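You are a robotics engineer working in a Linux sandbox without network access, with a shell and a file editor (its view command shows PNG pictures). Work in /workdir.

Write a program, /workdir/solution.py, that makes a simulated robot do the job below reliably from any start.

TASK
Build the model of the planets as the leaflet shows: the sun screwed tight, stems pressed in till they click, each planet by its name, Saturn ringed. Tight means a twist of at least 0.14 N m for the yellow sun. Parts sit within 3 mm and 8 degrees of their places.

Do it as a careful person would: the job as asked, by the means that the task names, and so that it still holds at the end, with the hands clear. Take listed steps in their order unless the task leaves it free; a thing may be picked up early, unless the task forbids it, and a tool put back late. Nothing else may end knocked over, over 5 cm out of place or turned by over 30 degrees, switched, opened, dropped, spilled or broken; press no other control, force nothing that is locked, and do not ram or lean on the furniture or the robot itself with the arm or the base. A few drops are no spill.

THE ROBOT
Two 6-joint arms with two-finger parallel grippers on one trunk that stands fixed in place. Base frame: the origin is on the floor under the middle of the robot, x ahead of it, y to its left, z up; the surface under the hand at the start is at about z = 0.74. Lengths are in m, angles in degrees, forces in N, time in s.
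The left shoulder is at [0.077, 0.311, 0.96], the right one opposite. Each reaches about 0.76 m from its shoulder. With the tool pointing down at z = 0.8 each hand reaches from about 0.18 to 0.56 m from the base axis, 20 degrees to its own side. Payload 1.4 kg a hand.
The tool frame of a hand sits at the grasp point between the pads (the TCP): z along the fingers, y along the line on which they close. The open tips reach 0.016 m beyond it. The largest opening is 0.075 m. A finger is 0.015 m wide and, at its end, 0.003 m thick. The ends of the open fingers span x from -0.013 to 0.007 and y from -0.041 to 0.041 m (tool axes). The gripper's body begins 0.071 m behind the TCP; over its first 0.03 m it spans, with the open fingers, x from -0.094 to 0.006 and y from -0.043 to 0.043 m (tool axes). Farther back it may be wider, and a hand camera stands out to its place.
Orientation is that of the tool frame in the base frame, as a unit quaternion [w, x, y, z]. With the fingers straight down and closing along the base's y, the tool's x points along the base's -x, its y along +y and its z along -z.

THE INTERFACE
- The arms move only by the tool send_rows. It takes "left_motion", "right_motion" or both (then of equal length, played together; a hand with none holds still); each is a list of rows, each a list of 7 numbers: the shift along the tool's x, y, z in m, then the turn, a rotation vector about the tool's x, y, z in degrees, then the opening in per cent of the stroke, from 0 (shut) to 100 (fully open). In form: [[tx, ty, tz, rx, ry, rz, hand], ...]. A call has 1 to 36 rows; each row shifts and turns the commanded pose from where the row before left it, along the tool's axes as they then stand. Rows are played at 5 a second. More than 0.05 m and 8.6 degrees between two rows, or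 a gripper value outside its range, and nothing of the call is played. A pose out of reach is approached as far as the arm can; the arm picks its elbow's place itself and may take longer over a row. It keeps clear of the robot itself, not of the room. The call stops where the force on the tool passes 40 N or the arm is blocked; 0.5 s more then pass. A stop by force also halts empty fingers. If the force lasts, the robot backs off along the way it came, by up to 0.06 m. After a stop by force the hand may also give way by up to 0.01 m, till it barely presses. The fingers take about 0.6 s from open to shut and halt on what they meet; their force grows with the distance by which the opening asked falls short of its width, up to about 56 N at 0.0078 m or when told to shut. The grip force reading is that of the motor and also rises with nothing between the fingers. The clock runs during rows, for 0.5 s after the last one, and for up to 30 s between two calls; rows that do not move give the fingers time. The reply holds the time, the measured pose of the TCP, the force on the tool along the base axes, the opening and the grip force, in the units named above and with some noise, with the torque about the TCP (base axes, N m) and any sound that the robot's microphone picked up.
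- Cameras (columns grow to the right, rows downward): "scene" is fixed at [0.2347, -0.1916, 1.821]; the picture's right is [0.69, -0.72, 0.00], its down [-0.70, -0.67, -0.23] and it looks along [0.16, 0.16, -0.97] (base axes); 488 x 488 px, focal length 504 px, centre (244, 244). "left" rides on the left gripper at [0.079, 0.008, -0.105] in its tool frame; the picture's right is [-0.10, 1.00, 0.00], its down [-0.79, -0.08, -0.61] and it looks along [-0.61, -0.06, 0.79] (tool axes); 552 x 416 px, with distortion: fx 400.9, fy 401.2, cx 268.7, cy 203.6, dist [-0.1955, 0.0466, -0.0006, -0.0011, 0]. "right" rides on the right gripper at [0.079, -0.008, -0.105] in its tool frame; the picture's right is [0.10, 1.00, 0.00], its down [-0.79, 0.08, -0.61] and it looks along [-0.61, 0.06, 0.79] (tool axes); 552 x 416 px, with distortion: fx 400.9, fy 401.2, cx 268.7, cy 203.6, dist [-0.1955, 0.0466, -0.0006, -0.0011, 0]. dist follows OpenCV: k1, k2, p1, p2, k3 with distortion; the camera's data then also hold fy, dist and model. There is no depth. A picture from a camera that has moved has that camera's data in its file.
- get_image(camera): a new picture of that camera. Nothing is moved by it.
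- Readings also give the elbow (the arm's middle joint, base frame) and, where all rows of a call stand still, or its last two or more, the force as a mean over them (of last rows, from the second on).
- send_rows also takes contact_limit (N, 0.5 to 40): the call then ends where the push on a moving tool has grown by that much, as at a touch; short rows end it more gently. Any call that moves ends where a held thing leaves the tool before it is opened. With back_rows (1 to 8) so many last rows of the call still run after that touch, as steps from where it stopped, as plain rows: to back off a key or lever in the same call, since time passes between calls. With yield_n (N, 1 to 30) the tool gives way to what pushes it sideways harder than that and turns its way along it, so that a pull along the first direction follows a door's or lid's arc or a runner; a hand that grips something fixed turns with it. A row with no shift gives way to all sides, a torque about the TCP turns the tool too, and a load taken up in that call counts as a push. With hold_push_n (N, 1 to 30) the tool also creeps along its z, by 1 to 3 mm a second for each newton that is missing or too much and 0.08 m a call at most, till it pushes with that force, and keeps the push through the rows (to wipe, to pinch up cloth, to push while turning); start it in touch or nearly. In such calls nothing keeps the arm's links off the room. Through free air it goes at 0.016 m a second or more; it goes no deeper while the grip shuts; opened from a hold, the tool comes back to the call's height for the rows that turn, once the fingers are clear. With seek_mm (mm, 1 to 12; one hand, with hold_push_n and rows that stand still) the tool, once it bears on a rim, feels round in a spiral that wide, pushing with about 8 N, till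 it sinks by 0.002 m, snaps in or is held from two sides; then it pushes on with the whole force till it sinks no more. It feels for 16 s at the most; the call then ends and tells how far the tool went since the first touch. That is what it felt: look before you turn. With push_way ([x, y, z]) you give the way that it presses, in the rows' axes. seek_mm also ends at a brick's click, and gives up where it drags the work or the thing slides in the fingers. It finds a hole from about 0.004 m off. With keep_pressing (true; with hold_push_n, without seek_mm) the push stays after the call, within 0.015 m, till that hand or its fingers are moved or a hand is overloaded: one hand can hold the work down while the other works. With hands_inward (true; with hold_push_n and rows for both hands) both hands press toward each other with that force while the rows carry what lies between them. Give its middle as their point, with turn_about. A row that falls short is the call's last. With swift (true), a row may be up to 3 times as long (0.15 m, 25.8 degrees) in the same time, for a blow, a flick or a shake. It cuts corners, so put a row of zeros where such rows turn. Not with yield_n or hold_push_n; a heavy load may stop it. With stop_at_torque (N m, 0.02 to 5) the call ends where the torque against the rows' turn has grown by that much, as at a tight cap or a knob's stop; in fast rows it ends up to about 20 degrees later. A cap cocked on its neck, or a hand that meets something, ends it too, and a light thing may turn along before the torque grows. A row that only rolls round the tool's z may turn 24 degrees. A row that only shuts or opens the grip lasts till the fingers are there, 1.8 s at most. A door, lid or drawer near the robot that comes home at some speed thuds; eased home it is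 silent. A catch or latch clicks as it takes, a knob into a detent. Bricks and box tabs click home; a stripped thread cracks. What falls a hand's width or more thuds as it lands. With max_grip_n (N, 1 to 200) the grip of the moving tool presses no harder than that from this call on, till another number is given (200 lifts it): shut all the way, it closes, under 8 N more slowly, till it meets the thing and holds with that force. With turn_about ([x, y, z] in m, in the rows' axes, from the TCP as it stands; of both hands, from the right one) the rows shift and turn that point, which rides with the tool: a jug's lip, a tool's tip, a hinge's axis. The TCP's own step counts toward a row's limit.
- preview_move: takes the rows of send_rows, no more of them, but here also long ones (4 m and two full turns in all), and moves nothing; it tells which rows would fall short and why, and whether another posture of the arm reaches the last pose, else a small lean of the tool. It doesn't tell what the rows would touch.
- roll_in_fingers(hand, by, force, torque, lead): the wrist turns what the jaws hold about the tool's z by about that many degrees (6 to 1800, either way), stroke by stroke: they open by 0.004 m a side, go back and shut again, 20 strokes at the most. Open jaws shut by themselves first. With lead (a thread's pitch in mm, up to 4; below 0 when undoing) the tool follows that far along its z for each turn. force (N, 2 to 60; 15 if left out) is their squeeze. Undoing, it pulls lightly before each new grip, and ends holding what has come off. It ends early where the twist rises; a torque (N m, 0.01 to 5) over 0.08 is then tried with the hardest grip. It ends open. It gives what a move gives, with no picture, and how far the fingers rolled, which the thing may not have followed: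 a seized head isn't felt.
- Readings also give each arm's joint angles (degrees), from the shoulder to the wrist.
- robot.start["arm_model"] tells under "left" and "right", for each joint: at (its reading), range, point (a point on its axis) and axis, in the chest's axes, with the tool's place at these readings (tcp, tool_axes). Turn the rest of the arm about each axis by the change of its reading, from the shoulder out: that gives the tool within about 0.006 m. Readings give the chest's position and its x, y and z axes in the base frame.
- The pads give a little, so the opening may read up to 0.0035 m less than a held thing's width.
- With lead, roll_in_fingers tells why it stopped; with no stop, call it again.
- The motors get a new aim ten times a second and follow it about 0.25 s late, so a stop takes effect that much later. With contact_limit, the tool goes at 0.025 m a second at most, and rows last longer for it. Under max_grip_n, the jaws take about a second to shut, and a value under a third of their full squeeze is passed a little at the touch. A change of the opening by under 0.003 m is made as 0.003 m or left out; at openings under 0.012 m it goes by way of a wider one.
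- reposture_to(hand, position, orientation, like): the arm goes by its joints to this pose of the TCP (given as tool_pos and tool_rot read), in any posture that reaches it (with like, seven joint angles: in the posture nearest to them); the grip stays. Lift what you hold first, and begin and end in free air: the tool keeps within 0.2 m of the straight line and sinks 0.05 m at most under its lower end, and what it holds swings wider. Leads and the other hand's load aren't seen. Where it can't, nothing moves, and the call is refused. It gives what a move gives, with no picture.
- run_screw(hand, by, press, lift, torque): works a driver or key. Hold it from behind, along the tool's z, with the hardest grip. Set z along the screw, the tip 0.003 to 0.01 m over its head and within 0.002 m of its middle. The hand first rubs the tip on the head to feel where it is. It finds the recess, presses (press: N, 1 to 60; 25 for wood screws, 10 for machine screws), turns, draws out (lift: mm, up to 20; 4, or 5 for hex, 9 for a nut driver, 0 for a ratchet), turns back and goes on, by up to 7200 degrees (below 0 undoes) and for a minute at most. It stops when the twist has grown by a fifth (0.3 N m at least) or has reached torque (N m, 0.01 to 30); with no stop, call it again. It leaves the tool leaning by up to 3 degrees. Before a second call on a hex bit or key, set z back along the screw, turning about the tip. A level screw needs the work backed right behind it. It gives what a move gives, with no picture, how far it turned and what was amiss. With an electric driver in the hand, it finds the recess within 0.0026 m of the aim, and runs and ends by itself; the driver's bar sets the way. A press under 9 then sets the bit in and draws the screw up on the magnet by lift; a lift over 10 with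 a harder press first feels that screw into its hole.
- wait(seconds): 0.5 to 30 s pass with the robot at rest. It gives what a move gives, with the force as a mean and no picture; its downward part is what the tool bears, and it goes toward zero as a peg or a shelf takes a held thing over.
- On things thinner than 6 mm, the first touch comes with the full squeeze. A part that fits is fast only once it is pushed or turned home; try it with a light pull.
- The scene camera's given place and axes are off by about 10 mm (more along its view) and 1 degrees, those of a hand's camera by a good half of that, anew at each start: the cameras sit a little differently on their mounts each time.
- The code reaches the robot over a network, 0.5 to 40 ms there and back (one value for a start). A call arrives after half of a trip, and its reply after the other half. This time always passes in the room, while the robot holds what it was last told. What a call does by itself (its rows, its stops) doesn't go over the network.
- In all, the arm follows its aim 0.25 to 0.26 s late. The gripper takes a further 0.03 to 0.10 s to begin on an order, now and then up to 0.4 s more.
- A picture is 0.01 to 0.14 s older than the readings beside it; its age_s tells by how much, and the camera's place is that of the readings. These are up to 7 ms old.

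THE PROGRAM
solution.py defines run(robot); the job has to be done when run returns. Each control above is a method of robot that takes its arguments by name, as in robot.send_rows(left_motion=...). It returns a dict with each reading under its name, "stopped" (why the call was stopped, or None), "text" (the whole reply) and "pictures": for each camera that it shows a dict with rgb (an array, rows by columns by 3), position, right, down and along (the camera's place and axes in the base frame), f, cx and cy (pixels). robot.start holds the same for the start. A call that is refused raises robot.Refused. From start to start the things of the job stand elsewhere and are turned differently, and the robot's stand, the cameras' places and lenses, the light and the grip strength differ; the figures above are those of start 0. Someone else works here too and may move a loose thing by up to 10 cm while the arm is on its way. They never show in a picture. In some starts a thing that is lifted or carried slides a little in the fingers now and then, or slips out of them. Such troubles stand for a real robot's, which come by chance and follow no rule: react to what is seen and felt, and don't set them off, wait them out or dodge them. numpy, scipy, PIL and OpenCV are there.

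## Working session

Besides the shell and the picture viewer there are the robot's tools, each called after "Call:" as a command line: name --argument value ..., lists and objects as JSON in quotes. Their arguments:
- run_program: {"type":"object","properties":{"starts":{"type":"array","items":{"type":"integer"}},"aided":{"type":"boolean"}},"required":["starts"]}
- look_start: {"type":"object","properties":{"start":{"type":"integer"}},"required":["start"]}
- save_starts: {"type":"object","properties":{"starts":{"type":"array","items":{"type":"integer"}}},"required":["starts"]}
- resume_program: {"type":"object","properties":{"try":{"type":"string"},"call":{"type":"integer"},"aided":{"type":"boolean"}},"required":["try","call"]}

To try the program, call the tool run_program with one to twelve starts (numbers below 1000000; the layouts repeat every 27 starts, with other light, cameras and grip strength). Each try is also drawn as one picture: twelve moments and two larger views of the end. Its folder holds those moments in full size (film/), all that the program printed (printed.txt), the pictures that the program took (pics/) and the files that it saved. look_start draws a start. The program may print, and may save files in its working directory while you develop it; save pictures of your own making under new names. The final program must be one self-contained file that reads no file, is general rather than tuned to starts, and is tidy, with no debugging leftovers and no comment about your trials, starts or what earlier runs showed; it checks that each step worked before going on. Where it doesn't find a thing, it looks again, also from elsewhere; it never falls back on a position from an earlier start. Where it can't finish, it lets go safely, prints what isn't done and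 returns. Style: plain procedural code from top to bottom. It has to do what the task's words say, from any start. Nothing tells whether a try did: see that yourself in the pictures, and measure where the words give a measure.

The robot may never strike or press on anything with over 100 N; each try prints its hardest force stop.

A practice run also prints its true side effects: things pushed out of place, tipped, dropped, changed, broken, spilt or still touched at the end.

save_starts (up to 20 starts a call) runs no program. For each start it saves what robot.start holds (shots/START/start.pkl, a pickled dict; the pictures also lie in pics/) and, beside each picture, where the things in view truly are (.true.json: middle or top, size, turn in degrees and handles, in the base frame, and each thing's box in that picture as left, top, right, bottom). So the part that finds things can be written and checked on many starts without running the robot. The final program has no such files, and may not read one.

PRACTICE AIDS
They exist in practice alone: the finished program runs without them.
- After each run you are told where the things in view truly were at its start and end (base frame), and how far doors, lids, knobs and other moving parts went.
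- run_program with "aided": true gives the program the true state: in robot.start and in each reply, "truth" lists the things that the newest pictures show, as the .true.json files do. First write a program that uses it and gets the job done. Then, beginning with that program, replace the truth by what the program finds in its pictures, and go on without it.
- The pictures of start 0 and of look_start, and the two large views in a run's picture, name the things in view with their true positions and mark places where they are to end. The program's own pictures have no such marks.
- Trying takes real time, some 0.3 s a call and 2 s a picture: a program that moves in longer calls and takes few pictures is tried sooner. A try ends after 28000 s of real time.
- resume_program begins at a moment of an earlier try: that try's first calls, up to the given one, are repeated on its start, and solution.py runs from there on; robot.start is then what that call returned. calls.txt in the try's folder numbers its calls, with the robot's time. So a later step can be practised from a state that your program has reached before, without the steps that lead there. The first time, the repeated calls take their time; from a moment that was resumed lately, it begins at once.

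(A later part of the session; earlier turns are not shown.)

```bash
cd /workdir; cat dev/m3_parts.py dev/m4_table.py
```

```text
# ------------------------------------------------------------------- the hand

def loft(levels, spacing):
    """Points on a solid with these rectangular sections (z, x from, x to, y from, y to)."""
    levels, points = np.array(levels), []
    for z in np.arange(levels[0, 0], levels[-1, 0] - 1e-6, -spacing):
        x0, x1, y0, y1 = [np.interp(-z, -levels[:, 0], column) for column in levels.T[1:]]
        x, y = np.meshgrid(np.linspace(x0, x1, 2 + int((x1 - x0) / spacing)),
                           np.linspace(y0, y1, 2 + int((y1 - y0) / spacing)))
        skin = (x == x0) | (x == x1) | (y == y0) | (y == y1) | (z == levels[0, 0])
        points.append(np.c_[x[skin], y[skin], np.full(skin.sum(), z)])
    return np.vstack(points)


FINGER = loft([(0.016, -0.010, 0.005, 0, 0.003), (0.0, -0.027, 0.006, 0, 0.007),
               (-0.06, -0.094, 0.006, 0, 0.027), (-0.072, -0.094, 0.006, 0, 0.03)], 0.004)
BODY = loft([(-0.064, -0.094, 0.006, -0.06, 0.06), (-0.101, -0.094, 0.006, -0.06, 0.06),
             (-0.19, -0.08, 0.0, -0.035, 0.035)], 0.008)
CAMERA = loft([(-0.099, 0.081, 0.097, -0.03, 0.03), (-0.109, 0.069, 0.107, -0.03, 0.03),
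               (-0.129, 0.0, 0.107, -0.03, 0.03), (-0.139, 0.0, 0.097, -0.03, 0.03)], 0.005)


def fingers(gap):
    return [(FINGER + [0, gap / 2, 0]) * [1, side, 1] for side in (-1, 1)]


def unhidden(view, depth=1.0, others=()):
    """Where in the picture neither the hand nor these parts hide what lies this far from the camera."""
    mask = np.ones(view.bright.shape, np.uint8)
    solids = [place(view.tool, solid) for solid in fingers(view.gap) + [BODY[BODY[:, 2] > -0.102]]]
    for points in solids + [place(part.frame, part.shape.skin) for part in others]:
        local = place(inverse(view.camera), points)
        near = (local[:, 2] > 0.01) & (norm(local) < depth) & (norm(local[:, :2]) < 1.4 * local[:, 2])
        if near.any():
            hull = cv2.convexHull(np.int32(project(view, points[near]).round()))
            cv2.fillConvexPoly(mask, hull, 0)
            cv2.polylines(mask, [hull], True, 0, 7)
    return mask


# ------------------------------------------------------------------ the parts

def inside(shape, points):
    radius, z = norm(points[..., :2]), points[..., 2]
    result = (norm(points) < shape.ball) & (z > shape.bottom)
    for low, high, outer in shape.tubes:
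        result |= (z > low) & (z < high) & (radius < outer) & (radius >= shape.bore)
    return result


def shape_of(tubes=(), ball=0.0, bottom=None, bore=0.0):
    """A body of revolution: tubes (z from, z to, radius), and a ball with a flat bottom."""
    shape = SimpleNamespace(
        ball=ball, tubes=tubes, bore=bore,
        bottom=min(tube[0] for tube in tubes) if bottom is None else bottom,
        top=max([ball] + [tube[1] for tube in tubes]),
        radius=max([ball] + [tube[2] for tube in tubes]))
    rings = [(ball * np.cos(angle), max(ball * np.sin(angle), shape.bottom))
             for angle in np.arange(-1.5, 1.58, 0.002 / ball)] if ball else []
    for low, high, outer in tubes:
        rings += [(outer, z) for z in np.arange(low, high, 0.002)]
        rings += [(radius, high) for radius in np.arange(outer, bore, -0.002)]
    shape.skin = np.vstack([radius * level(np.linspace(0, 360, 4 + int(abs(radius) * 3200))) + z * UP
                            for radius, z in rings])
    return shape


def stem_shape(body):
    return shape_of([(-0.010, 0, 0.003), (0, body, 0.006), (body, body + 0.008, 0.0025)])


SHAPES = {name: shape_of([(-0.002, 0, 0.021)] if name == 'Saturn' else [], radius, -depth)
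          for name, (radius, depth, _) in BALLS.items()}
SHAPES.update({kind: stem_shape(body) for kind, body in STEM_BODY.items()})
SHAPES.update({
    'ring': shape_of([(-0.002, 0.002, 0.029)], bore=0.0185),
    'post': shape_of([(0, 0.001, 0.014), (0.006, 0.027, 0.007), (0.027, 0.039, 0.003)]),
    'hole': shape_of([(0, 0, HOLE_RIM)], bore=0.00315),
    'rack hole': shape_of([(0, 0, 0.0035)]),
})


def spread_of(turn, shift):
    """The covariance of a pose with these spreads of its turn and its shift."""
    return np.diag(np.r_[np.broadcast_to(turn, 3), np.broadcast_to(shift, 3)] ** 2)


def new_part(kind, frame, turn=0.01, shift=0.003, state='loose'):
    """A thing with its pose and the doubt about it. It is loose, racked, held or placed."""
    return SimpleNamespace(kind=kind, shape=SHAPES[kind], frame=frame, doubt=spread_of(turn, shift),
                           state=state, seen_from=None)


def tint_of(kind):
    return BALLS[kind][2] if kind in BALLS else TINTS[kind]


def middle_of(part):
    return place(part.frame, STEM_BODY.get(part.kind, 0) / 2 * UP)


def gleams(part):
    """Whether this is a silver stem on its side. It mirrors the table then, and shows
    only the band that mirrors the room above."""
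    return part.kind == 'short' and 45 < lean_of(part.frame) < 135


def silver(view):
    """From 0 to 1: where the picture has the tint of that band, which lies between the wood's and the tray's."""
    cool = (view.tints - S.cast[view.hand]) @ np.float32([-1, 1])
    tray = np.median(np.r_[cool[tinted(view, TINTS['tray']) & (unhidden(view) > 0)], np.full(2000, 0.49)])
    likeness = np.clip(np.minimum(cool / 0.3, (tray - cool) / 0.09), 0, 1)
    return cv2.morphologyEx(np.float32(likeness), cv2.MORPH_OPEN, np.ones((3, 3)))


def outward_signs(view, points, outward, normals):
    return np.sign(((project(view, points + 0.001 * outward) - project(view, points)) * normals).sum(-1))


def contours(shape, eye, count, sky=None):
    """Points, tangents and outward directions of a shape's contours and rims, as seen from
    each `eye` in its own frame, hidden ones included; or those of the band that mirrors `sky`."""
    facing = np.degrees(np.arctan2(eye[..., 1], eye[..., 0]))[..., None]
    around, lines = (np.arange(count) + 0.5) * 360 / count, []
    if shape.ball:
        toward, across = unit(eye)[..., None, :], level(facing + 90)
        sine = shape.ball / norm(eye)[..., None, None]
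        cos, sin = level(around)[:, :1], level(around)[:, 1:2]
        upward = np.cross(toward, across)
        outward = toward * sine + np.sqrt(1 - sine ** 2) * (across * cos + upward * sin)
        lines.append((shape.ball * outward, upward * cos - across * sin, outward))
    for low, high, outer in shape.tubes:
        steps = np.arange(low + 0.0015, high - 0.001, 0.05 / count)[:, None]
        if sky is None:
            middle, half = facing, np.degrees(np.arccos(np.minimum(outer / norm(eye[..., :2]), 1)))[..., None]
            angles = facing + around[::2 if outer < 0.0031 else 1]
        else:
            middle, half = facing + wrap(bearing(sky) - facing) / 2, 48
            angles = middle + np.linspace(-36, 36, count // 4)
        for z in sorted({low, high}):
            outward = level(angles) if sky is None else np.sign(2 * z - low - high) * UP + 0 * level(angles)
            edge = 0.7 * outer if outer < 0.0031 and z in (shape.bottom, shape.top) else outer
            lines.append((edge * level(angles) + z * UP, level(angles + 90), outward))
            if shape.bore:
                lines.append((shape.bore * level(angles) + z * UP, level(angles + 90), -outward))
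        for side in (-1, 1):
            outward = level(middle + side * half) + 0 * steps
            lines.append((outer * outward + steps * UP, UP + 0 * outward,
                          outward if sky is None else level(middle + side * (half + 70)) + 0 * steps))
    return [np.concatenate(column, -2) for column in zip(*lines)]


def seen_contours(view, part):
    """Those of a part's contours that nothing hides, and their share of all that face the camera."""
    shape, eye = part.shape, place(inverse(part.frame), view.camera[:3, 3])
    sky = part.frame[2, :3] if gleams(part) else None
    points, tangents, outward = contours(shape, eye, 48 if shape.radius > 0.007 else 24, sky)
    steps = np.arange(0.0005, 0.06, 0.0005)[:, None]
    starts, rays = (points + 0.0002 * outward)[:, None], unit(eye - points)[:, None] * steps
    sunk = part.kind in STEM_BODY and part.state in ('racked', 'placed')
    shown = ~inside(shape, starts + rays).any(1) & (points[:, 2] >= (0 if sunk else shape.bottom) - 1e-6)
    if part.kind in ('ring', 'Saturn'):
        shown &= ~inside(shape, starts - rays).any(1)
    pixels = project(view, place(part.frame, points))
    others = [other for other in S.parts if norm(middle_of(other) - middle_of(part)) > 0.005]
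    clear = in_picture(view, pixels) & (sample(unhidden(view, norm(eye) - 0.004, others), pixels) > 0)
    return [line[shown & clear] for line in (points, tangents, outward)], clear[shown].mean()


def fit_part(view, part, reaches):
    """The part as this view shows it, with the share of its contours that is in sight
    and the share of those that lie on edges."""
    (points, tangents, outward), in_sight = seen_contours(view, part)
    fit = SimpleNamespace(**dict(vars(part), in_sight=in_sight, quality=0.0))
    if len(points) < 12:
        return fit
    root = np.linalg.cholesky(part.doubt + 1e-12 * np.eye(6))
    image = silver(view) if gleams(part) else view.root

    def moved(x):
        change = root @ x[:6]
        return pose(rot(change[:3]) @ part.frame[:3, :3], part.frame[:3, 3] + change[3:])

    def outline(x):
        frame = moved(x)
        return place(frame, points + 0.0002 * x[6] * outward), tangents @ frame[:3, :3].T

    def detect(x, pixels, normals, reach):
        values, offsets = profiles(image, pixels, normals, reach)
        step = ndimage.gaussian_filter1d(values, 1.6, axis=1, order=1)
        if gleams(part):
            signs = outward_signs(view, place(part.frame, points), outward @ part.frame[:3, :3].T, normals)
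            return best_peaks(-step * signs[:, None], True, offsets, reach, 0.035)
        square = crossing(view, pixels[:, None] + normals[:, None] * offsets[:, None], normals[:, None])
        return best_peaks(norm(step), square > 0.15, offsets, reach, 0.07)

    blur = 0.0005 * view.focal[0] / norm(part.frame[:3, 3] - view.camera[:3, 3]) if gleams(part) else 0
    x, covariance, agrees = fit_outline(view, outline, detect, np.ones(7), [reach + blur for reach in reaches], blur)
    fit.frame, fit.doubt = moved(x), root @ covariance[:6, :6] @ root.T
    fit.quality = agrees.mean() * (norm(x[:6]) < 5)
    if gleams(part):
        sides = np.where(tangents[:, 2] > 0, np.sign(np.cross(points, part.frame[2, :3])[:, 2]), 2 * outward[:, 2])
        fit.quality = (fit.quality * min(agrees[sides == side].mean() for side in set(sides))) ** 0.5
    return fit


def tint_share(view, ball):
    """How much of the ball's side that faces the camera has its tint."""
    eye = place(inverse(ball.frame), view.camera[:3, 3])
    pixels = project(view, place(ball.frame, ball.shape.skin[unit(ball.shape.skin) @ unit(eye) > 0.6]))
    clear = in_picture(view, pixels) & (sample(unhidden(view, norm(eye) - 0.004), pixels) > 0)
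    return sample(np.float32(tinted(view, tint_of(ball.kind))), pixels)[clear].sum() / max(clear.sum(), 1)


def track(view, part):
    """Bring a part's pose up to date from this view; False if the view doesn't show it there."""
    guess = SimpleNamespace(**vars(part))
    if part.seen_from is not None and part.state != 'held':
        way = inverse(part.seen_from) @ view.camera
        drift = 0.0001 + 0.008 * norm(way[:3, 3]) + 0.002 * norm(rotvec(way))
        guess.doubt = part.doubt + spread_of(2 * drift, drift)
    pixels = np.sqrt(np.trace(guess.doubt[3:, 3:]) / 3) * view.focal[0] / norm(part.frame[:3, 3] - view.camera[:3, 3])
    fits = [fit_part(view, guess, [reach for reach in (24, 16, 11, 7, 5) if reach < widest] + [4, 3, 2])
            for widest in (2 * pixels, 4 * pixels + 6)]
    fit = max(fits, key=lambda fit: fit.quality)
    fit = max(fit, fit_part(view, SimpleNamespace(**dict(vars(guess), frame=fit.frame)), (3, 2)),
              key=lambda fit: fit.quality)
    part.quality, part.in_sight = fit.quality, fit.in_sight
    if fit.quality < (0.6 if part.kind in BALLS and part.kind != 'Saturn' else 0.5) or fit.in_sight < 0.25:
        return False
    if part.kind in BALLS and tint_share(view, fit) < (0.15 if part.kind == 'Earth' else 0.4):
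        return False
    part.frame, part.doubt, part.seen_from = fit.frame, fit.doubt, view.camera
    return True


def edge_scores(view, part, middles):
    """For the part at each of these places, how well its contours follow edges in the picture."""
    axes, origins = part.frame[:3, :3], middles + part.frame[:3, 3] - middle_of(part)
    points, tangents, outward = contours(part.shape, (view.camera[:3, 3] - origins) @ axes,
                                         20 if part.shape.radius > 0.007 else 8, axes[2] if gleams(part) else None)
    points = origins[:, None] + points @ axes.T
    pixels, normals = outline_pixels(view, points, tangents @ axes.T)
    if gleams(part):
        image, step = silver(view), 3 * normals * outward_signs(view, points, outward @ axes.T, normals)[..., None]
        scores = sample(image, pixels - step) - sample(image, pixels + step)
    else:
        scores = crossing(view, pixels, normals)
    return (scores * in_picture(view, pixels) * sample(unhidden(view), pixels)).mean(1)


def spot(view, kind):
    """A loose part of this kind that the view shows and that isn't one of the known parts, or None."""
    shape, eye, lying = SHAPES[kind], view.camera[:3, 3], kind in STEM_BODY
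    free = unhidden(view, 1.0, S.parts)
    likely = cv2.blur(np.float32(tinted(view, tint_of(kind))), (7, 7)) > 0.5
    if kind in ('ring', 'Earth'):
        likely = cv2.dilate(np.uint8(likely), np.ones((round(2500 * shape.radius),) * 2)) > 0
    if kind == 'short':
        likely = cv2.blur(silver(view), (7, 7)) > 0.6
    pixels = 3.0 * np.argwhere((likely & (free > 0))[::3, ::3])[:, ::-1]
    if not len(pixels):
        return None
    rays, rest = rays_of(view, pixels), shape.radius if lying else -shape.bottom
    floor = np.full(len(rays), TRAY_FLOOR)
    for _ in range(2):
        middles = eye + rays * ((floor + rest - eye[2]) / np.minimum(rays[:, 2], -0.05))[:, None]
        floor = floor_at(middles)
    middles = middles[(middles[:, 0] > 0.15) & (middles[:, 0] < 0.7) & (norm(middles - eye) < 0.42)]
    guesses = []
    for axis in level(np.arange(0, 180, 12)) if lying else [UP]:
        if len(middles):
            scores = edge_scores(view, new_part(kind, axis_pose(0 * UP, axis)), middles)
            guesses += [(scores[index], middles[index], axis) for index in np.argsort(-scores)[:60]]
    fits, tried = [], []
    for score, middle, axis in sorted(guesses, key=lambda guess: -guess[0]):
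        if score > 0.15 and len(tried) < 4 and all(norm(middle - other) > 0.008 for other in tried):
            tried.append(middle)
            for way in (axis, -axis) if lying else (axis,):
                part = new_part(kind, axis_pose(middle - STEM_BODY.get(kind, 0) / 2 * way, way),
                                0.1 if lying else 0.01, (0.004, 0.004, 0.003))
                if track(view, part) and part.in_sight > 0.7 and part.quality > (0.55 if lying or shape.tubes else 0.75):
                    fits.append(part)
    return max(fits, key=lambda part: part.quality, default=None)


# ------------------------------------------------------------------ the table

CELL = 0.002
GRID = np.stack(np.meshgrid(np.arange(0.1, 0.8, CELL), np.arange(-0.66, 0.7, CELL), 0, indexing='ij'), -1)[:, :, 0]
SLAB_FRONT, SLAB_TOP, CLUTTER_TOP = 0.17, 0.855, 0.79


def cells_of(points):
    index = np.round((points[..., :2] - GRID[0, 0, :2]) / CELL).astype(int)
    return tuple(np.moveaxis(np.clip(index, 0, np.array(GRID.shape[:2]) - 1), -1, 0))


def disc(radius):
    size = 2 * round(radius / CELL) + 1
    return cv2.getStructuringElement(cv2.MORPH_ELLIPSE, (size, size))


def beyond(frame, half, points=GRID):
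    """How far these points lie outside a flat rectangle."""
    return (np.abs(place(inverse(frame), points)[..., :2]) - half).max(-1)


def chart(view):
    """Enter in the table's map where this view shows bare wood, and where a tray or the board."""
    wood = tinted(view, TINTS['wood'])
    flat = wood | tinted(view, TINTS['tray']) | (view.blue > 0.2) & (view.rgb[..., 1] < 0.75 * view.rgb[..., 2])
    for known, image, height in ((S.bare, wood, TABLE), (S.low, flat, TRAY_RIM)):
        points = GRID + height * UP
        near = norm(points - view.camera[:3, 3]) < 0.5
        pixels = project(view, points[near])
        known[near] |= in_picture(view, pixels) & (sample(np.uint8(image) * unhidden(view, 1.0, S.parts), pixels) > 0)


def floor_at(points):
    """The height on which a part would rest at these places."""
    height = np.where(cv2.blur(np.float32(S.bare), (35, 35))[cells_of(points)] > 0.4, TABLE, TRAY_FLOOR)
    if S.tray is not None:
        out = beyond(S.tray, TRAY_HALF, points)
        height = np.select([out < 0, out < 0.03], [TRAY_FLOOR, TABLE], height)
    return np.where(beyond(S.board, BOARD_HALF, points) < 0, BOARD_TOP, height)


def ground():
    """The heights of the table and of what stands on it, but for the board and the parts."""
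    S.bare |= beyond(flattened(S.board), BOARD_HALF) < 0.01
    for part in S.parts:
        if part.state == 'loose' and floor_at(middle_of(part)) == TABLE:
            spots = np.zeros(S.bare.shape, np.uint8)
            spots[cells_of(place(part.frame, part.shape.skin))] = 1
            S.bare |= cv2.dilate(spots, disc(0.012)) > 0
    covered = cv2.morphologyEx(np.uint8(~S.bare), cv2.MORPH_OPEN, disc(0.006))
    heights = np.float32(np.where(covered, TRAY_RIM, TABLE))
    heights[cv2.erode(covered, disc(0.01)) > 0] = TRAY_FLOOR
    heights[cv2.morphologyEx(np.uint8(~S.low & ~S.bare), cv2.MORPH_OPEN, disc(0.04)) > 0] = CLUTTER_TOP
    if S.tray is not None:
        out, (x, y, _) = beyond(S.tray, TRAY_HALF), np.moveaxis(place(inverse(S.tray), GRID), -1, 0)
        heights[out < 0.015] = TABLE
        heights[out < 0] = TRAY_RIM
        heights[out < -0.005] = TRAY_FLOOR
        for row in RACKS.values():
            heights[(np.abs(y - row) < 0.01) & (x > RACK_HOLES[0] - 0.014) & (x < RACK_HOLES[-1] + 0.014)] = RACK_TOP
        cross = np.sort(np.abs([x - RING_SEAT[0], y - RING_SEAT[1]]), 0)
        heights[(cross[0] < 0.004) & (cross[1] < 0.035)] = 0.753
    heights[GRID[..., 0] < SLAB_FRONT] = SLAB_TOP
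    return heights


def relief(without=()):
    """The heights of everything that stands on the table, but for these parts."""
    heights = ground()
    heights[beyond(flattened(S.board), BOARD_HALF) < 0] = BOARD_TOP
    for part in S.parts:
        if part.state != 'held' and not any(part is other for other in without):
            points = place(part.frame, part.shape.skin)
            np.maximum.at(heights, cells_of(points), points[:, 2])
    return heights


def rack_hole(kind, index):
    return axis_pose(place(S.tray, [RACK_HOLES[index], RACKS[kind], 0]), UP)


def tray_pattern(cell):
    """The tray of the stems from above: grey, but for the ring and the sun, with wood round it."""
    steps = np.arange(-round(0.18 / cell), round(0.18 / cell) + 1) * cell
    points = np.stack(np.meshgrid(steps, steps), -1)
    out = (np.abs(points) - TRAY_HALF).max(-1)
    pattern = np.where(out < 0, 1, -1.0 * (out < 0.014))
    pattern[np.minimum(norm(points - RING_SEAT), norm(points - SUN_SEAT)) < 0.029] = -1
    return np.float32(pattern),


def match_tray(view, middle, reach, yaws, cell):
    image = (1.0 * tinted(view, TINTS['tray']) - tinted(view, TINTS['wood'])) * unhidden(view)
    return match_patterns(view, view.camera, [image], tray_pattern(cell), np.r_[middle[:2], TRAY_FLOOR],
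                          reach, yaws, cell)


def racked_stems(views, kind, turn, shift):
    """The stems of this kind that the views show in their rack, each with the number of its hole."""
    stems = []
    for index in range(len(RACK_HOLES)):
        stem = new_part(kind, rack_hole(kind, index), turn, shift, 'racked')
        stem.slot = kind, index
        empty = sum(hole_is_empty(view, new_part('rack hole', rack_hole(kind, index), 0.01, shift)) for view in views)
        if sum(track(view, stem) for view in views) > empty:
            stems.append(stem)
            S.parts.append(stem)
    return stems


def hole_is_empty(view, hole):
    """Whether the view shows this hole of a rack as a dark spot, whose pose it then has."""
    if not track(view, hole) or hole.quality < 0.8:
        return False
    middle, around = [sample(view.bright, project(view, place(hole.frame, radius * level(np.arange(0, 360, 30)))))
                      for radius in (0.0015, 0.006)]
    return middle.mean() < 0.6 * np.median(around)


def survey_views(hand, places):
    """Views of these places on the table, as far as they are in reach."""
    for x, y, roll in places:
        target = np.array([x, y, TRAY_FLOOR])
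        yield from views_of(hand, target, [(roll, 0 if x < 0.55 else 10, 0.29)])


def find_tray(views):
    """Find the tray of the stems in these views, then look at it closely for the stems in its racks."""
    matches = [match_tray(view, np.array([0.5, 0.3]), 0.24, np.arange(0, 360, 6), 0.006) for view in views]
    for _, x, y, yaw in sorted(matches, reverse=True)[:3]:
        close = list(survey_views('left', [(x, y, roll) for roll in (-35, 0, 35)]))
        _, x, y, yaw = max(match_tray(view, np.array([x, y]), 0.04, yaw + np.arange(-8, 8.1), 0.002)
                           for view in close)
        S.tray = flat_pose(x, y, yaw, RACK_TOP)
        stems = racked_stems(close, 'long', 0.01, 0.004)
        if len(stems) > 1:
            found = np.array([stem.frame[:3, 3] for stem in stems])
            yaw = bearing(found[-1] - found[0])
            seats = np.array([[RACK_HOLES[stem.slot[1]], RACKS['long'], 0] for stem in stems])
            S.tray = flat_pose(*(found - seats @ rot(np.radians(yaw) * UP).T).mean(0)[:2], yaw, RACK_TOP)
            racked_stems(close, 'short', 0.01, 0.002)
            return close
        S.parts = [part for part in S.parts if part.state != 'racked']
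    raise Failed('the tray of the stems was not found')


def survey(hand):
    """Views of this hand's half of the table."""
    places = [(0.28, 0.1), (0.28, 0.27), (0.3, 0.44), (0.45, 0.46), (0.45, 0.31), (0.44, 0.15),
              (0.58, 0.14), (0.6, 0.29), (0.58, 0.44)]
    return survey_views(hand, [(x, SIDE[hand] * y, 0) for x, y in places])


def adopt(views, kind):
    """Add to the known parts the loose one of this kind that these views show best."""
    part = max(filter(None, (spot(view, kind) for view in views)), key=lambda part: part.quality, default=None)
    if part is not None:
        part.doubt = part.doubt + spread_of(0, 0.002)
        S.parts.append(part)
    return part


def search(kind, near):
    """Look for a loose part round a place, then all over the table."""
    hands = sorted(HANDS, key=lambda hand: norm((near - shoulder(hand))[:2]))
    around = [(*near[:2], 0), (*near[:2], 40)] + [(*(near + 0.11 * level(angle))[:2], 0) for angle in (180, 90, 0, 270)]
    for hand, views in ((hands[0], survey_views(hands[0], around)), (hands[0], survey(hands[0])),
                        (hands[1], survey(hands[1]))):
        use(hand)
        for view in views:
            part = adopt([view], kind)
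            chart(view)
            if part is not None:
                return part
    raise Failed(f'the {kind} part was not found')
```

```bash
cd /workdir; cat dev/m5_grip.py dev/m6_drag.py dev/m8_begin.py dev/harness.py dev/x1.py dev/off.py dev/vm.py dev/crop.py
```

```text
# ------------------------------------------------------------ choosing a pose

PAD_MIDDLE = -0.003
HULL = np.vstack([BODY, CAMERA])


def room_maps(*without):
    """The relief, widened by three margins."""
    heights = relief(without)
    return [cv2.dilate(heights, disc(margin)) for margin in (0.002, 0.008, 0.016)]


def height_over(heights, points):
    return (points[:, 2] - heights[cells_of(points)]).min()


def clearances(tool, gaps, maps):
    """How far the hand could sink from this pose, with narrow margins and with wide ones."""
    tips, hull = place(tool, np.vstack([finger for gap in gaps for finger in fingers(gap)])), place(tool, HULL)
    return [min(height_over(maps[wide], tips), height_over(maps[wide + 1], hull) - 0.003) for wide in (0, 1)]


def best_pose(hand, tools, gaps, maps, target, rise=0.03):
    """The cost and the pose of the best of these tool poses that is in reach and touches nothing."""
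    options = []
    for tool in tools:
        room = min(joint_room(hand, tool), joint_room(hand, shifted(tool, rise * UP)))
        if room < -8:
            continue
        narrow, wide = clearances(tool, gaps, maps)
        sight = np.linspace(place(tool, [0.079, 0, -0.105]), target, 40)[:-6]
        if narrow > 0:
            roll = wrap(heading_of(tool) - radial(hand, tool[:3, 3]))
            options.append((0.15 * abs(roll) + 12 * (wide < 0) + 12 * (height_over(maps[1], sight) < 0)
                            + 0.4 * abs(tilt_of(tool) - 5) + 0.5 * max(25 - room, 0), tool))
    for cost, tool in sorted(options, key=lambda option: option[0]):
        if reachable(hand, tool, 4) and reachable(hand, shifted(tool, rise * UP), 2):
            return cost, tool
    return np.inf, None


def all_round(hand, point, tilt, held):
    return [tool_pose(point, radial(hand, point) + roll, tilt, held) for roll in range(-110, 111, 10)]


def grip_of(part, tilt):
    """The height on the part at which the fingers take it, and that point in the tool frame."""
    if part.kind in STEM_BODY:
        return STEM_BODY[part.kind] - 0.013, np.array([PAD_MIDDLE, 0, 0.008])
    sink = 0.0055 if part.kind == 'ring' else min(-part.shape.bottom - 0.003, 0.012)
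    beyond_middle = (sink - 0.008 * np.sin(np.radians(abs(tilt)))) / np.cos(np.radians(tilt))
    return 0.0, np.array([PAD_MIDDLE, 0, 0.016 - np.clip(beyond_middle, 0.003, 0.010)])


def gaps_for(part):
    """The fingers' gap when they hold this part, and when they pass it."""
    return 2 * part.shape.radius, min(2 * part.shape.radius + 0.014, STROKE)


def plan_transfer(part, seat, without=()):
    """The hand and the pose with which to take an upright part so that it can be set on `seat`."""
    take_maps, set_maps = room_maps(part), room_maps(part, *without)
    for hand in sorted(HANDS, key=lambda hand: norm((part.frame[:3, 3] - shoulder(hand))[:2])):
        plans = []
        for tilt in range(0, 46, 5):
            height, held = grip_of(part, tilt)
            here, there = place(part.frame, height * UP), seat + height * UP
            cost, tool = best_pose(hand, all_round(hand, here, tilt, held), gaps_for(part), take_maps, here)
            if tool is not None:
                cost += best_pose(hand, all_round(hand, there, tilt, held), gaps_for(part), set_maps, seat)[0]
                plans.append((cost, tool))
        cost, tool = min(plans, key=lambda plan: plan[0], default=(np.inf, None))
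        if cost < np.inf:
            return hand, tool
    raise Failed(f'no hand can bring the {part.kind} part to its place')


# --------------------------------------------------------- taking and holding

def carry(hand):
    """Move the held part's pose along with the tool."""
    part, tool = S.held[hand], tool_now(hand)
    way = tool @ inverse(part.carrier)
    turn = np.kron(np.eye(2), way[:3, :3])
    part.frame, part.doubt, part.carrier = way @ part.frame, turn @ part.doubt @ turn.T, tool
    return part


def play_in_fingers(hand, turn, shift):
    """The covariance of a slip: turns about the tool's axes and shifts along them."""
    axes = np.kron(np.eye(2), tool_now(hand)[:3, :3])
    return axes @ spread_of(turn, shift) @ axes.T


def check_hold(hand):
    part = carry(hand)
    if gap_now(hand) < 2 * part.shape.radius - 0.009:
        raise Slipped(f'the {part.kind} part slipped out of the fingers')
    return part


def watch(hand):
    """A new view, from which the held part's pose in the fingers is brought up to date."""
    view = look(hand)
    part = check_hold(hand)
    part.doubt = part.doubt + play_in_fingers(hand, 0.001, 0.0001)
    if not track(view, part):
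        doubt = part.doubt
        part.doubt = doubt + play_in_fingers(hand, (0.01, 0.1, 0.01), (0.001, 0.0003, 0.001)) + spread_of(0, (0, 0, 0.004))
        if not track(view, part):
            part.doubt = doubt
    return view


def relax(hand):
    """Take back the push that the command has built up."""
    follow(hand, [reading(hand)], 0.01, rest=1)


def come_to(hand, part, tool, opening, heights):
    """Bring the open fingers down to `tool`, which is kept in its place on the part as
    views on the way show it. False if they don't show it."""
    offset, seen = tool[:3, 3] - middle_of(part), 0
    S.opening[hand] = opening
    travel(hand, shifted(tool, heights[0] * UP))
    for height in heights[1:] + (0,):
        seen += track(look(hand), part)
        if not seen:
            return False
        tool = pose(tool[:3, :3], middle_of(part) + offset)
        if not move(hand, shifted(tool, height * UP), 0.008, contact_limit=8):
            return False
        settle(hand, shifted(tool, height * UP), 0.0004 if height == 0 else 0.002)
    return True


def close_on(hand, part, force):
    """Shut the fingers on the part; False if they don't meet it."""
    grip(hand, 0, force)
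    send(hand, [np.zeros(6)] * 2)
    if abs(gap_now(hand) + 0.001 - 2 * part.shape.radius) > 0.004:
        return False
    part.state, part.carrier, S.held[hand] = 'held', tool_now(hand), part
    across = part.carrier[:3, 1]
    part.frame = shifted(part.frame, across * (across @ (part.carrier[:3, 3] - middle_of(part))))
    part.doubt = part.doubt + play_in_fingers(hand, 0.01, (0.0003, 0.0005, 0.0003))
    return True


def let_go(hand, state):
    """Open the fingers and lift them off the part."""
    part = carry(hand)
    relax(hand)
    part.state, part.seen_from, S.held[hand] = state, None, None
    part.doubt = part.doubt + spread_of(0.02, 0.001)
    grip(hand, gaps_for(part)[1])
    return part


def rise(hand, height):
    """Go straight up, as far as the reach allows."""
    tool = tool_now(hand)
    while height > 0.01 and not reachable(hand, shifted(tool, height * UP), 0.5):
        height -= 0.005
    return move(hand, shifted(tool, height * UP), 0.008)


# -------------------------------------------------------------------- fitting

def tool_over(hand, point, heading=None):
    """The tool pose that holds its part upright at this point."""
    part, tool = carry(hand), tool_now(hand)
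    tool = axis_pose(point, UP) @ inverse(axis_pose(part.frame[:3, 3], part.frame[:3, 2])) @ tool
    if heading is not None:
        tool = turned(tool, np.radians(heading - heading_of(tool)) * UP, point)
    return tool


def line_up(hand, target, seat_height, heights, heading):
    """Bring the held part down over its seat on `target`, in stages, by what the camera shows."""
    seen = 0
    for height in heights:
        view = watch(hand)
        seen += track(view, target)
        tool = tool_over(hand, target.frame[:3, 3] + (seat_height + height) * UP, heading)
        move(hand, tool, 0.008)
        settle(hand, tool, 0.002 if height > heights[-1] else 0.0004)
    return seen > 0


def left_to_go(hand, target, seat_height):
    return carry(hand).frame[2, 3] - target.frame[2, 3] - seat_height


def press(hand, force, rows=10, **options):
    """Push straight down with this force; True if something clicked."""
    S.heard = ''
    down = [float(value) for value in -tool_now(hand)[2, :3]]
    send(hand, [np.zeros(6)] * rows, hold_push_n=force, push_way=down, **options)
    return 'click' in S.heard


# ------------------------------------------------- drawing the board into reach

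TRAIL = 0.24


def board_points(posts, yaws, points):
    """Where these points of the board lie for each place of its post and each yaw."""
    along, across = level(yaws)[..., None, :2], level(yaws + 90)[..., None, :2]
    return posts[..., None, :] + (points[:, :1] - POST[0]) * along + points[:, 1:2] * across


def awkwardness(posts, yaws):
    """How badly the holes and the post lie for the two hands."""
    spots = board_points(posts, yaws, np.array(list(HOLES.values()) + [POST[:2]]))
    left, right = [norm(spots - shoulder(hand)[:2]) for hand in HANDS]
    excess = np.concatenate([left[..., :-1] - 0.50, right[..., :-1] - 0.51, 3 * (left[..., -1:] - 0.45),
                             2 * (0.24 - spots[..., 0]), 0.24 - left, 0.24 - right], -1)
    return 100 * norm(np.maximum(excess, 0))


def plan_drag():
    """The next stroke of the best two-legged way for the post, behind which the board
    trails; None where no way is worth it."""
    heights = ground()
    for part in S.parts:
        if part.state != 'placed':
            heights[cells_of(place(part.frame, part.shape.skin))] = CLUTTER_TOP
    free = np.float32(ndimage.distance_transform_edt(heights < TABLE + 0.002) * CELL)
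    sides = np.linspace(-1, 1, 25)
    edge = BOARD_HALF * np.vstack([np.c_[sides, side + 0 * sides] for side in (-1, 1)]
                                  + [np.c_[side + 0 * sides, sides][::2] for side in (-1, 1)])
    post, yaw = place(S.board, POST)[:2], bearing(S.board[:3, 0])
    start_room = free[cells_of(board_points(post, np.array(yaw), edge))].min()
    random, mean, spread = np.random.default_rng(0), np.zeros((2, 2)), 0.12
    for _ in range(4):
        legs = mean + spread * random.normal(size=(1500, 2, 2))
        legs[0] = mean
        posts, yaws, cost = np.tile(post, (len(legs), 1)), np.full(len(legs), yaw), 8 * norm(legs).sum(1)
        for step in np.repeat(np.moveaxis(legs, 1, 0) / 12, 12, 0):
            yaws = yaws - np.degrees((step * level(yaws + 90)[:, :2]).sum(1) / TRAIL)
            posts = posts + step
            room = free[cells_of(board_points(posts, yaws, edge))].min(1)
            cost += 60 * np.maximum(min(start_room + 0.005, 0.02) - room, 0) + 20 * (room < min(start_room, 0.004))
        cost += awkwardness(posts, yaws)
        mean, spread = legs[cost.argmin()], spread / 2.5
    if cost.min() > awkwardness(post, np.array(yaw)) - 2:
        return None
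    stroke = mean[0] if norm(mean[0]) > 0.025 else mean.sum(0)
    return np.r_[stroke * min(1, 0.09 / norm(stroke)), 0]


def drag_post(stroke):
    """Take the post and move it by this stroke."""
    post, held = S.placed['post'], np.array([PAD_MIDDLE, 0, 0.011])
    point, maps = place(post.frame, 0.019 * UP), room_maps(post)
    plans = []
    for hand in HANDS:
        for tilt in range(0, 56, 5):
            tools = [tool for tool in all_round(hand, point, tilt, held)[7:-7]
                     if joint_room(hand, shifted(tool, 1.2 * stroke)) > 5
                     and clearances(shifted(tool, stroke), [0.014], maps)[0] > 0]
            cost, tool = best_pose(hand, tools, (0.014, 0.04), maps, point)
            plans.append((cost + 8 * (hand != S.hand), hand, tool))
    _, hand, tool = min(plans, key=lambda plan: plan[0])
    if tool is None:
        raise Failed('the board lies out of reach')
    use(hand)
    S.hand = hand
    if come_to(hand, post, tool, 0.04, (0.04, 0.015)):
        grip(hand, 0, 25)
        goal = tool_now(hand)[:3, 3] + stroke
        nudge(hand, stroke, 0.008)
        for _ in range(2):
            nudge(hand, np.clip(goal - tool_now(hand)[:3, 3], -0.025, 0.025), 0.008)
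        relax(hand)
        moved = (tool_now(hand)[:3, 3] - goal + stroke) * [1, 1, 0]
        turn = -(moved @ S.board[:3, 1]) / TRAIL
        set_board(shifted(turned(S.board, turn * UP, point), moved))
        grip(hand, 0.04)
    rise(hand, 0.04)
    S.opening[hand] = STROKE
    chart(find_board(hand))


def bring_board_near():
    for _ in range(8):
        stroke = plan_drag()
        if stroke is None:
            return
        drag_post(stroke)


# -------------------------------------------------------------------- the job

def begin(robot):
    S.robot, S.reply, S.heard = robot, robot.start, ''
    S.command = {hand: reading(hand) for hand in HANDS}
    S.opening = {hand: STROKE for hand in HANDS}
    S.held = {hand: None for hand in HANDS}
    S.errors = {hand: np.zeros(len(ERROR_SPREAD)) for hand in HANDS}
    S.mount, S.cast = {}, {}
    for hand in HANDS:
        picture = robot.start['pictures'][hand]
        u, _, v = np.linalg.svd(np.array([picture['right'], picture['down'], picture['along']]).T)
        S.mount[hand] = inverse(reading(hand)) @ pose(u @ v, picture['position'])
    S.views, S.sightings, S.fingertips, S.epoch = [], [], {}, 0
    S.board, S.tray = flat_pose(0.46, 0.07, 0), None
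    S.parts, S.placed = [], {}
    S.bare, S.low = np.zeros(GRID.shape[:2], bool), np.zeros(GRID.shape[:2], bool)
    S.clear_height, S.hand = 0.865, 'left'


def take_stock():
    """Calibrate the hands, find the board and the parts, and map the table."""
    views = {}
    for hand in ('right', 'left'):
        calibrate(hand)
        views[hand] = list(survey(hand))
        S.views += views[hand]
        if hand == 'right':
            park(hand)
    S.placed['post'] = new_part('post', axis_pose(place(flattened(S.board), POST), UP), state='placed')
    S.parts.append(S.placed['post'])
    close = find_tray(views['left'])
    for kind in ['sun', 'ring']:
        adopt(close, kind) or adopt(views['left'], kind)
    for kind in ROWS:
        for _ in range(4 - sum(part.kind == kind for part in S.parts)):
            adopt(close + views['left'], kind)
    for kind in HOLES:
        adopt(views['right'], kind)
    for view in S.views + close:
        chart(view)
    S.views.clear()


import pickle as _pk, time as _tm
np.set_printoptions(precision=4, suppress=True, linewidth=200)
_look = look
_N = [0]
def look(hand):
    import sys
    v = _look(hand); _N[0] += 1; v.n = _N[0]
    f = sys._getframe(1); who = []
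    while f and len(who) < 3 and f.f_code.co_name != 'run': who.append(f.f_code.co_name); f = f.f_back
    v.who = '<'.join(who)
    d = {k: x for k, x in vars(v).items() if k not in ('rgb', 'bright', 'blue', 'root', 'grain', 'tints')}
    d['rgb8'] = _RAW[0]; d['board'] = S.board; d['t'] = S.reply['t']; d['truth'] = _RAW[1]; d['call'] = _CALLS[0]
    d['extra'] = {k: getattr(S, k) for k in ('parts', 'held', 'placed', 'tray', 'cast', 'errors', 'mount') if hasattr(S, k)}
    _pk.dump(d, open(f'v{v.n:03d}.pkl', 'wb'))
    return v
_RAW = [None, None]; _CALLS = [0]
class _Rob:
    def __init__(s, r): s.r = r; s.start = r.start; s.Refused = r.Refused
    def __getattr__(s, k):
        f = getattr(s.r, k)
        def g(**a):
            o = f(**a); _CALLS[0] += 1
            if k == 'get_image': _RAW[0] = o['pictures'][a['camera']]['rgb']
            _RAW[1] = o.get('truth', _RAW[1])
            return o
        return g
def checkpoint(name):
    d = {k: x for k, x in vars(S).items() if k not in ('robot',)}
    d['views'] = []; d['sightings'] = []; d['fingertips'] = {}; d['reply'] = {k: x for k, x in S.reply.items() if k != 'pictures'}; d['heard'] = ''
    _pk.dump((d, _CALLS[0], _N[0]), open(f'ck_{name}.pkl', 'wb')); print('checkpoint', name, 'call', _CALLS[0], 't', S.reply['t'])
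def restore(robot, path):
    d, c, n = _pk.load(open(path, 'rb')); vars(S).update(d); S.robot = robot; _CALLS[0] = c; _N[0] = n

def _mm(v): return str((np.asarray(v) * 1e3).round(1)).replace('  ', ' ')
def _log(*a): print(f"[{S.reply['t']:.0f} c{_CALLS[0]}]", *a)
_track = track
def track(view, part):
    import sys
    f0 = part.frame; r = _track(view, part)
    if sys._getframe(1).f_code.co_name not in ('spot', 'racked_stems', 'hole_is_empty'):
        d = view.tool[:3, :3].T @ (part.frame[:3, 3] - f0[:3, 3])
        _log(f"v{view.n} {part.kind}/{part.state} {'ok' if r else 'FAIL'} q{part.quality:.2f} s{part.in_sight:.2f} at{_mm(part.frame[:3, 3])} d{_mm(d)} lean{lean_of(part.frame):.1f} intool{_mm(place(inverse(view.tool), part.frame[:3, 3]))}")
    return r
_send = send
def send(hand, rows, **o):
    r = _send(hand, rows, **o)
    if not r or set(o) - {'contact_limit'} or 'ound' in S.reply['text'][-300:]:
        R = S.reply; t = R['text']
        _log(hand[0], {k: v for k, v in o.items() if k != 'push_way'}, 'stop:', R['stopped'], 'F', R[hand + '_ft_force'], 'gap', R[hand + '_finger_gap'], 'tool', _mm(tool_now(hand)[:3, 3]), f"tilt{tilt_of(tool_now(hand)):.1f}", 'cmd-read', _mm(S.command[hand][:3, 3] - reading(hand)[:3, 3]), [k + ':' + str(v) for k, v in R.items() if k not in ('text', 'pictures', 't', 'stopped', 'truth') and not k.startswith(('left', 'right', 'chest'))])
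    return r
_travel = travel
def travel(hand, tool, *a):
    import sys
    _travel(hand, tool, *a)
    if sys._getframe(1).f_code.co_name not in ('views_of', 'park'): _log('travel', hand[0], _mm(tool[:3, 3]), f"head{heading_of(tool):.0f} tilt{tilt_of(tool):.0f} room{joint_room(hand, reading(hand)):.0f}")
def inventory():
    _log('board', _mm(S.board[:3, 3]), round(bearing(S.board[:3, 0]), 1), 'parts', ' '.join(f"{p.kind}{(middle_of(p) * 1e3).round().astype(int)}" for p in S.parts))
def run(robot):
    begin(_Rob(robot)); take_stock(); inventory(); checkpoint('stock')
    for k in range(8):
        st=plan_drag(); _log('stroke',st, awkwardness(place(S.board,POST)[:2],np.array(bearing(S.board[:3,0]))))
        if st is None: break
        drag_post(st); _log('board',_mm(S.board[:3,3]),bearing(S.board[:3,0]))
    checkpoint('near')
# offline helper: exec all modules, load views
import glob,pickle,json,os,sys,time
for f in sorted(glob.glob('/workdir/dev/m[1-9]*.py')): exec(compile(open(f).read(),f,'exec'))
np.set_printoptions(precision=4,suppress=True,linewidth=200)
class _Fake:
    def get_image(s,camera): return {'pictures':{camera:s.p}}
def load_ck(run,name='cal'):
    d,c,n=pickle.load(open(f'/workdir/runs/{run}/ck_{name}.pkl','rb')); vars(S).update(d)
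def load(run,n,reaim=True):
    d=pickle.load(open(f'/workdir/runs/{run}/v{n:03d}.pkl','rb'))
    S.robot=_Fake(); S.robot.p=dict(rgb=d['rgb8'],f=d['focal'][0],fy=d['focal'][1],cx=d['centre'][0]+.5,cy=d['centre'][1]+.5,dist=d['dist'])
    h=d['hand']; old=getattr(S,'reply',None)
    v=rotvec(d['read'][:3,:3]) if np.trace(d['read'][:3,:3])>-0.99 else cv2.Rodrigues(d['read'][:3,:3])[0].ravel(); a=norm(v)
    S.reply={h+'_tool_rot':[np.cos(a/2),*(np.sin(a/2)*v/a)],h+'_tool_pos':d['read'][:3,3],h+'_finger_gap':d['gap']}
    view=look(h); view.read=d['read']
    if reaim: aim(view)
    else: view.tool,view.camera=d['tool'],d['camera']
    view.d=d; view.n=n
    return view
def count(run): return len(glob.glob(f'/workdir/runs/{run}/v*.pkl'))
def canvas(view,z=2): return cv2.resize(view.d['rgb8'][...,::-1].copy(),None,fx=z,fy=z,interpolation=cv2.INTER_CUBIC)
def dots(im,view,pts,col=(0,0,255),z=2,r=1):
    for p in project(view,np.asarray(pts).reshape(-1,3)): cv2.circle(im,tuple(int(v) for v in ((p+.5)*z-.5)*16),r*12,col,-1,cv2.LINE_AA,4)
def sheet(ims,cols,path='/workdir/tmp/a.png',flip=True):
    ims=[i[::-1,::-1] if flip else i for i in ims]
    while len(ims)%cols: ims.append(np.zeros_like(ims[0]))
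    cv2.imwrite(path,np.vstack([np.hstack(ims[i:i+cols]) for i in range(0,len(ims),cols)]))
def truth(start):
    th={}
    for f in glob.glob(f'/workdir/shots/{start%27}/pics/*.true.json'):
        for t in json.load(open(f))['things']: th[(t['name'],tuple(t['centre']))]=t
    return list(th.values())
RUNS=['009_start3','009_start14','010_start5','010_start16','010_start20','010_start26','010_start13']

def load_old(run):
    "checkpoints made with the older gauge: lift by 4 mm; returns all views"
    load_ck(run)
    for h in HANDS: S.errors[h][8]+=0.004
    S.board=flattened(S.board); S.cast={}; S.parts=[]; S.tray=None
    S.bare,S.low=np.zeros(GRID.shape[:2],bool),np.zeros(GRID.shape[:2],bool)
    vs=[load(run,n) for n in range(1,count(run)+1)]
    for h in HANDS: learn_cast(h,[v for v in vs if v.hand==h][1:9])
    return vs
def showmap(H):
    im=cv2.applyColorMap(np.uint8(np.clip((H-0.738)/0.06,0,1)**.6*255),cv2.COLORMAP_TURBO); return im[::-1,::-1].copy()
import sys,cv2,pickle,numpy as np
# usage: vm.py out cols scale run n1 n2 ...   (montage of pickled views, turned upright)
out,cols,sc,run=sys.argv[1],int(sys.argv[2]),float(sys.argv[3]),sys.argv[4]
ims=[]
for n in sys.argv[5:]:
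    if ':' in n: run,n=n.split(':')
    d=pickle.load(open(f'/workdir/runs/{run}/v{int(n):03d}.pkl','rb'))
    im=d['rgb8'][::-1,::-1,::-1].copy()
    im=cv2.resize(im,(int(552*sc),int(416*sc)),interpolation=cv2.INTER_CUBIC if sc>1 else cv2.INTER_AREA)
    cv2.putText(im,f"{n} {d['hand'][0]} {d['who'][:40]}",(3,14),0,0.45,(0,0,255),1)
    ims.append(im)
while len(ims)%cols: ims.append(np.zeros_like(ims[0]))
cv2.imwrite(out,np.vstack([np.hstack(ims[i:i+cols]) for i in range(0,len(ims),cols)]))
import sys,cv2,pickle,numpy as np
# usage: crop.py out cols size zoom run:n:x:y ...  (x,y in the upright picture)
out,cols,size,z=sys.argv[1],int(sys.argv[2]),int(sys.argv[3]),float(sys.argv[4])
ims=[]
for a in sys.argv[5:]:
    run,n,x,y=a.split(':')
    im=pickle.load(open(f'/workdir/runs/{run}/v{int(n):03d}.pkl','rb'))['rgb8'][::-1,::-1,::-1].copy()
    im=cv2.getRectSubPix(im,(size,size),(float(x),float(y)))
    ims.append(cv2.resize(im,None,fx=z,fy=z,interpolation=cv2.INTER_CUBIC))
while len(ims)%cols: ims.append(np.zeros_like(ims[0]))
cv2.imwrite(out,np.vstack([np.hstack(ims[i:i+cols]) for i in range(0,len(ims),cols)]))
```

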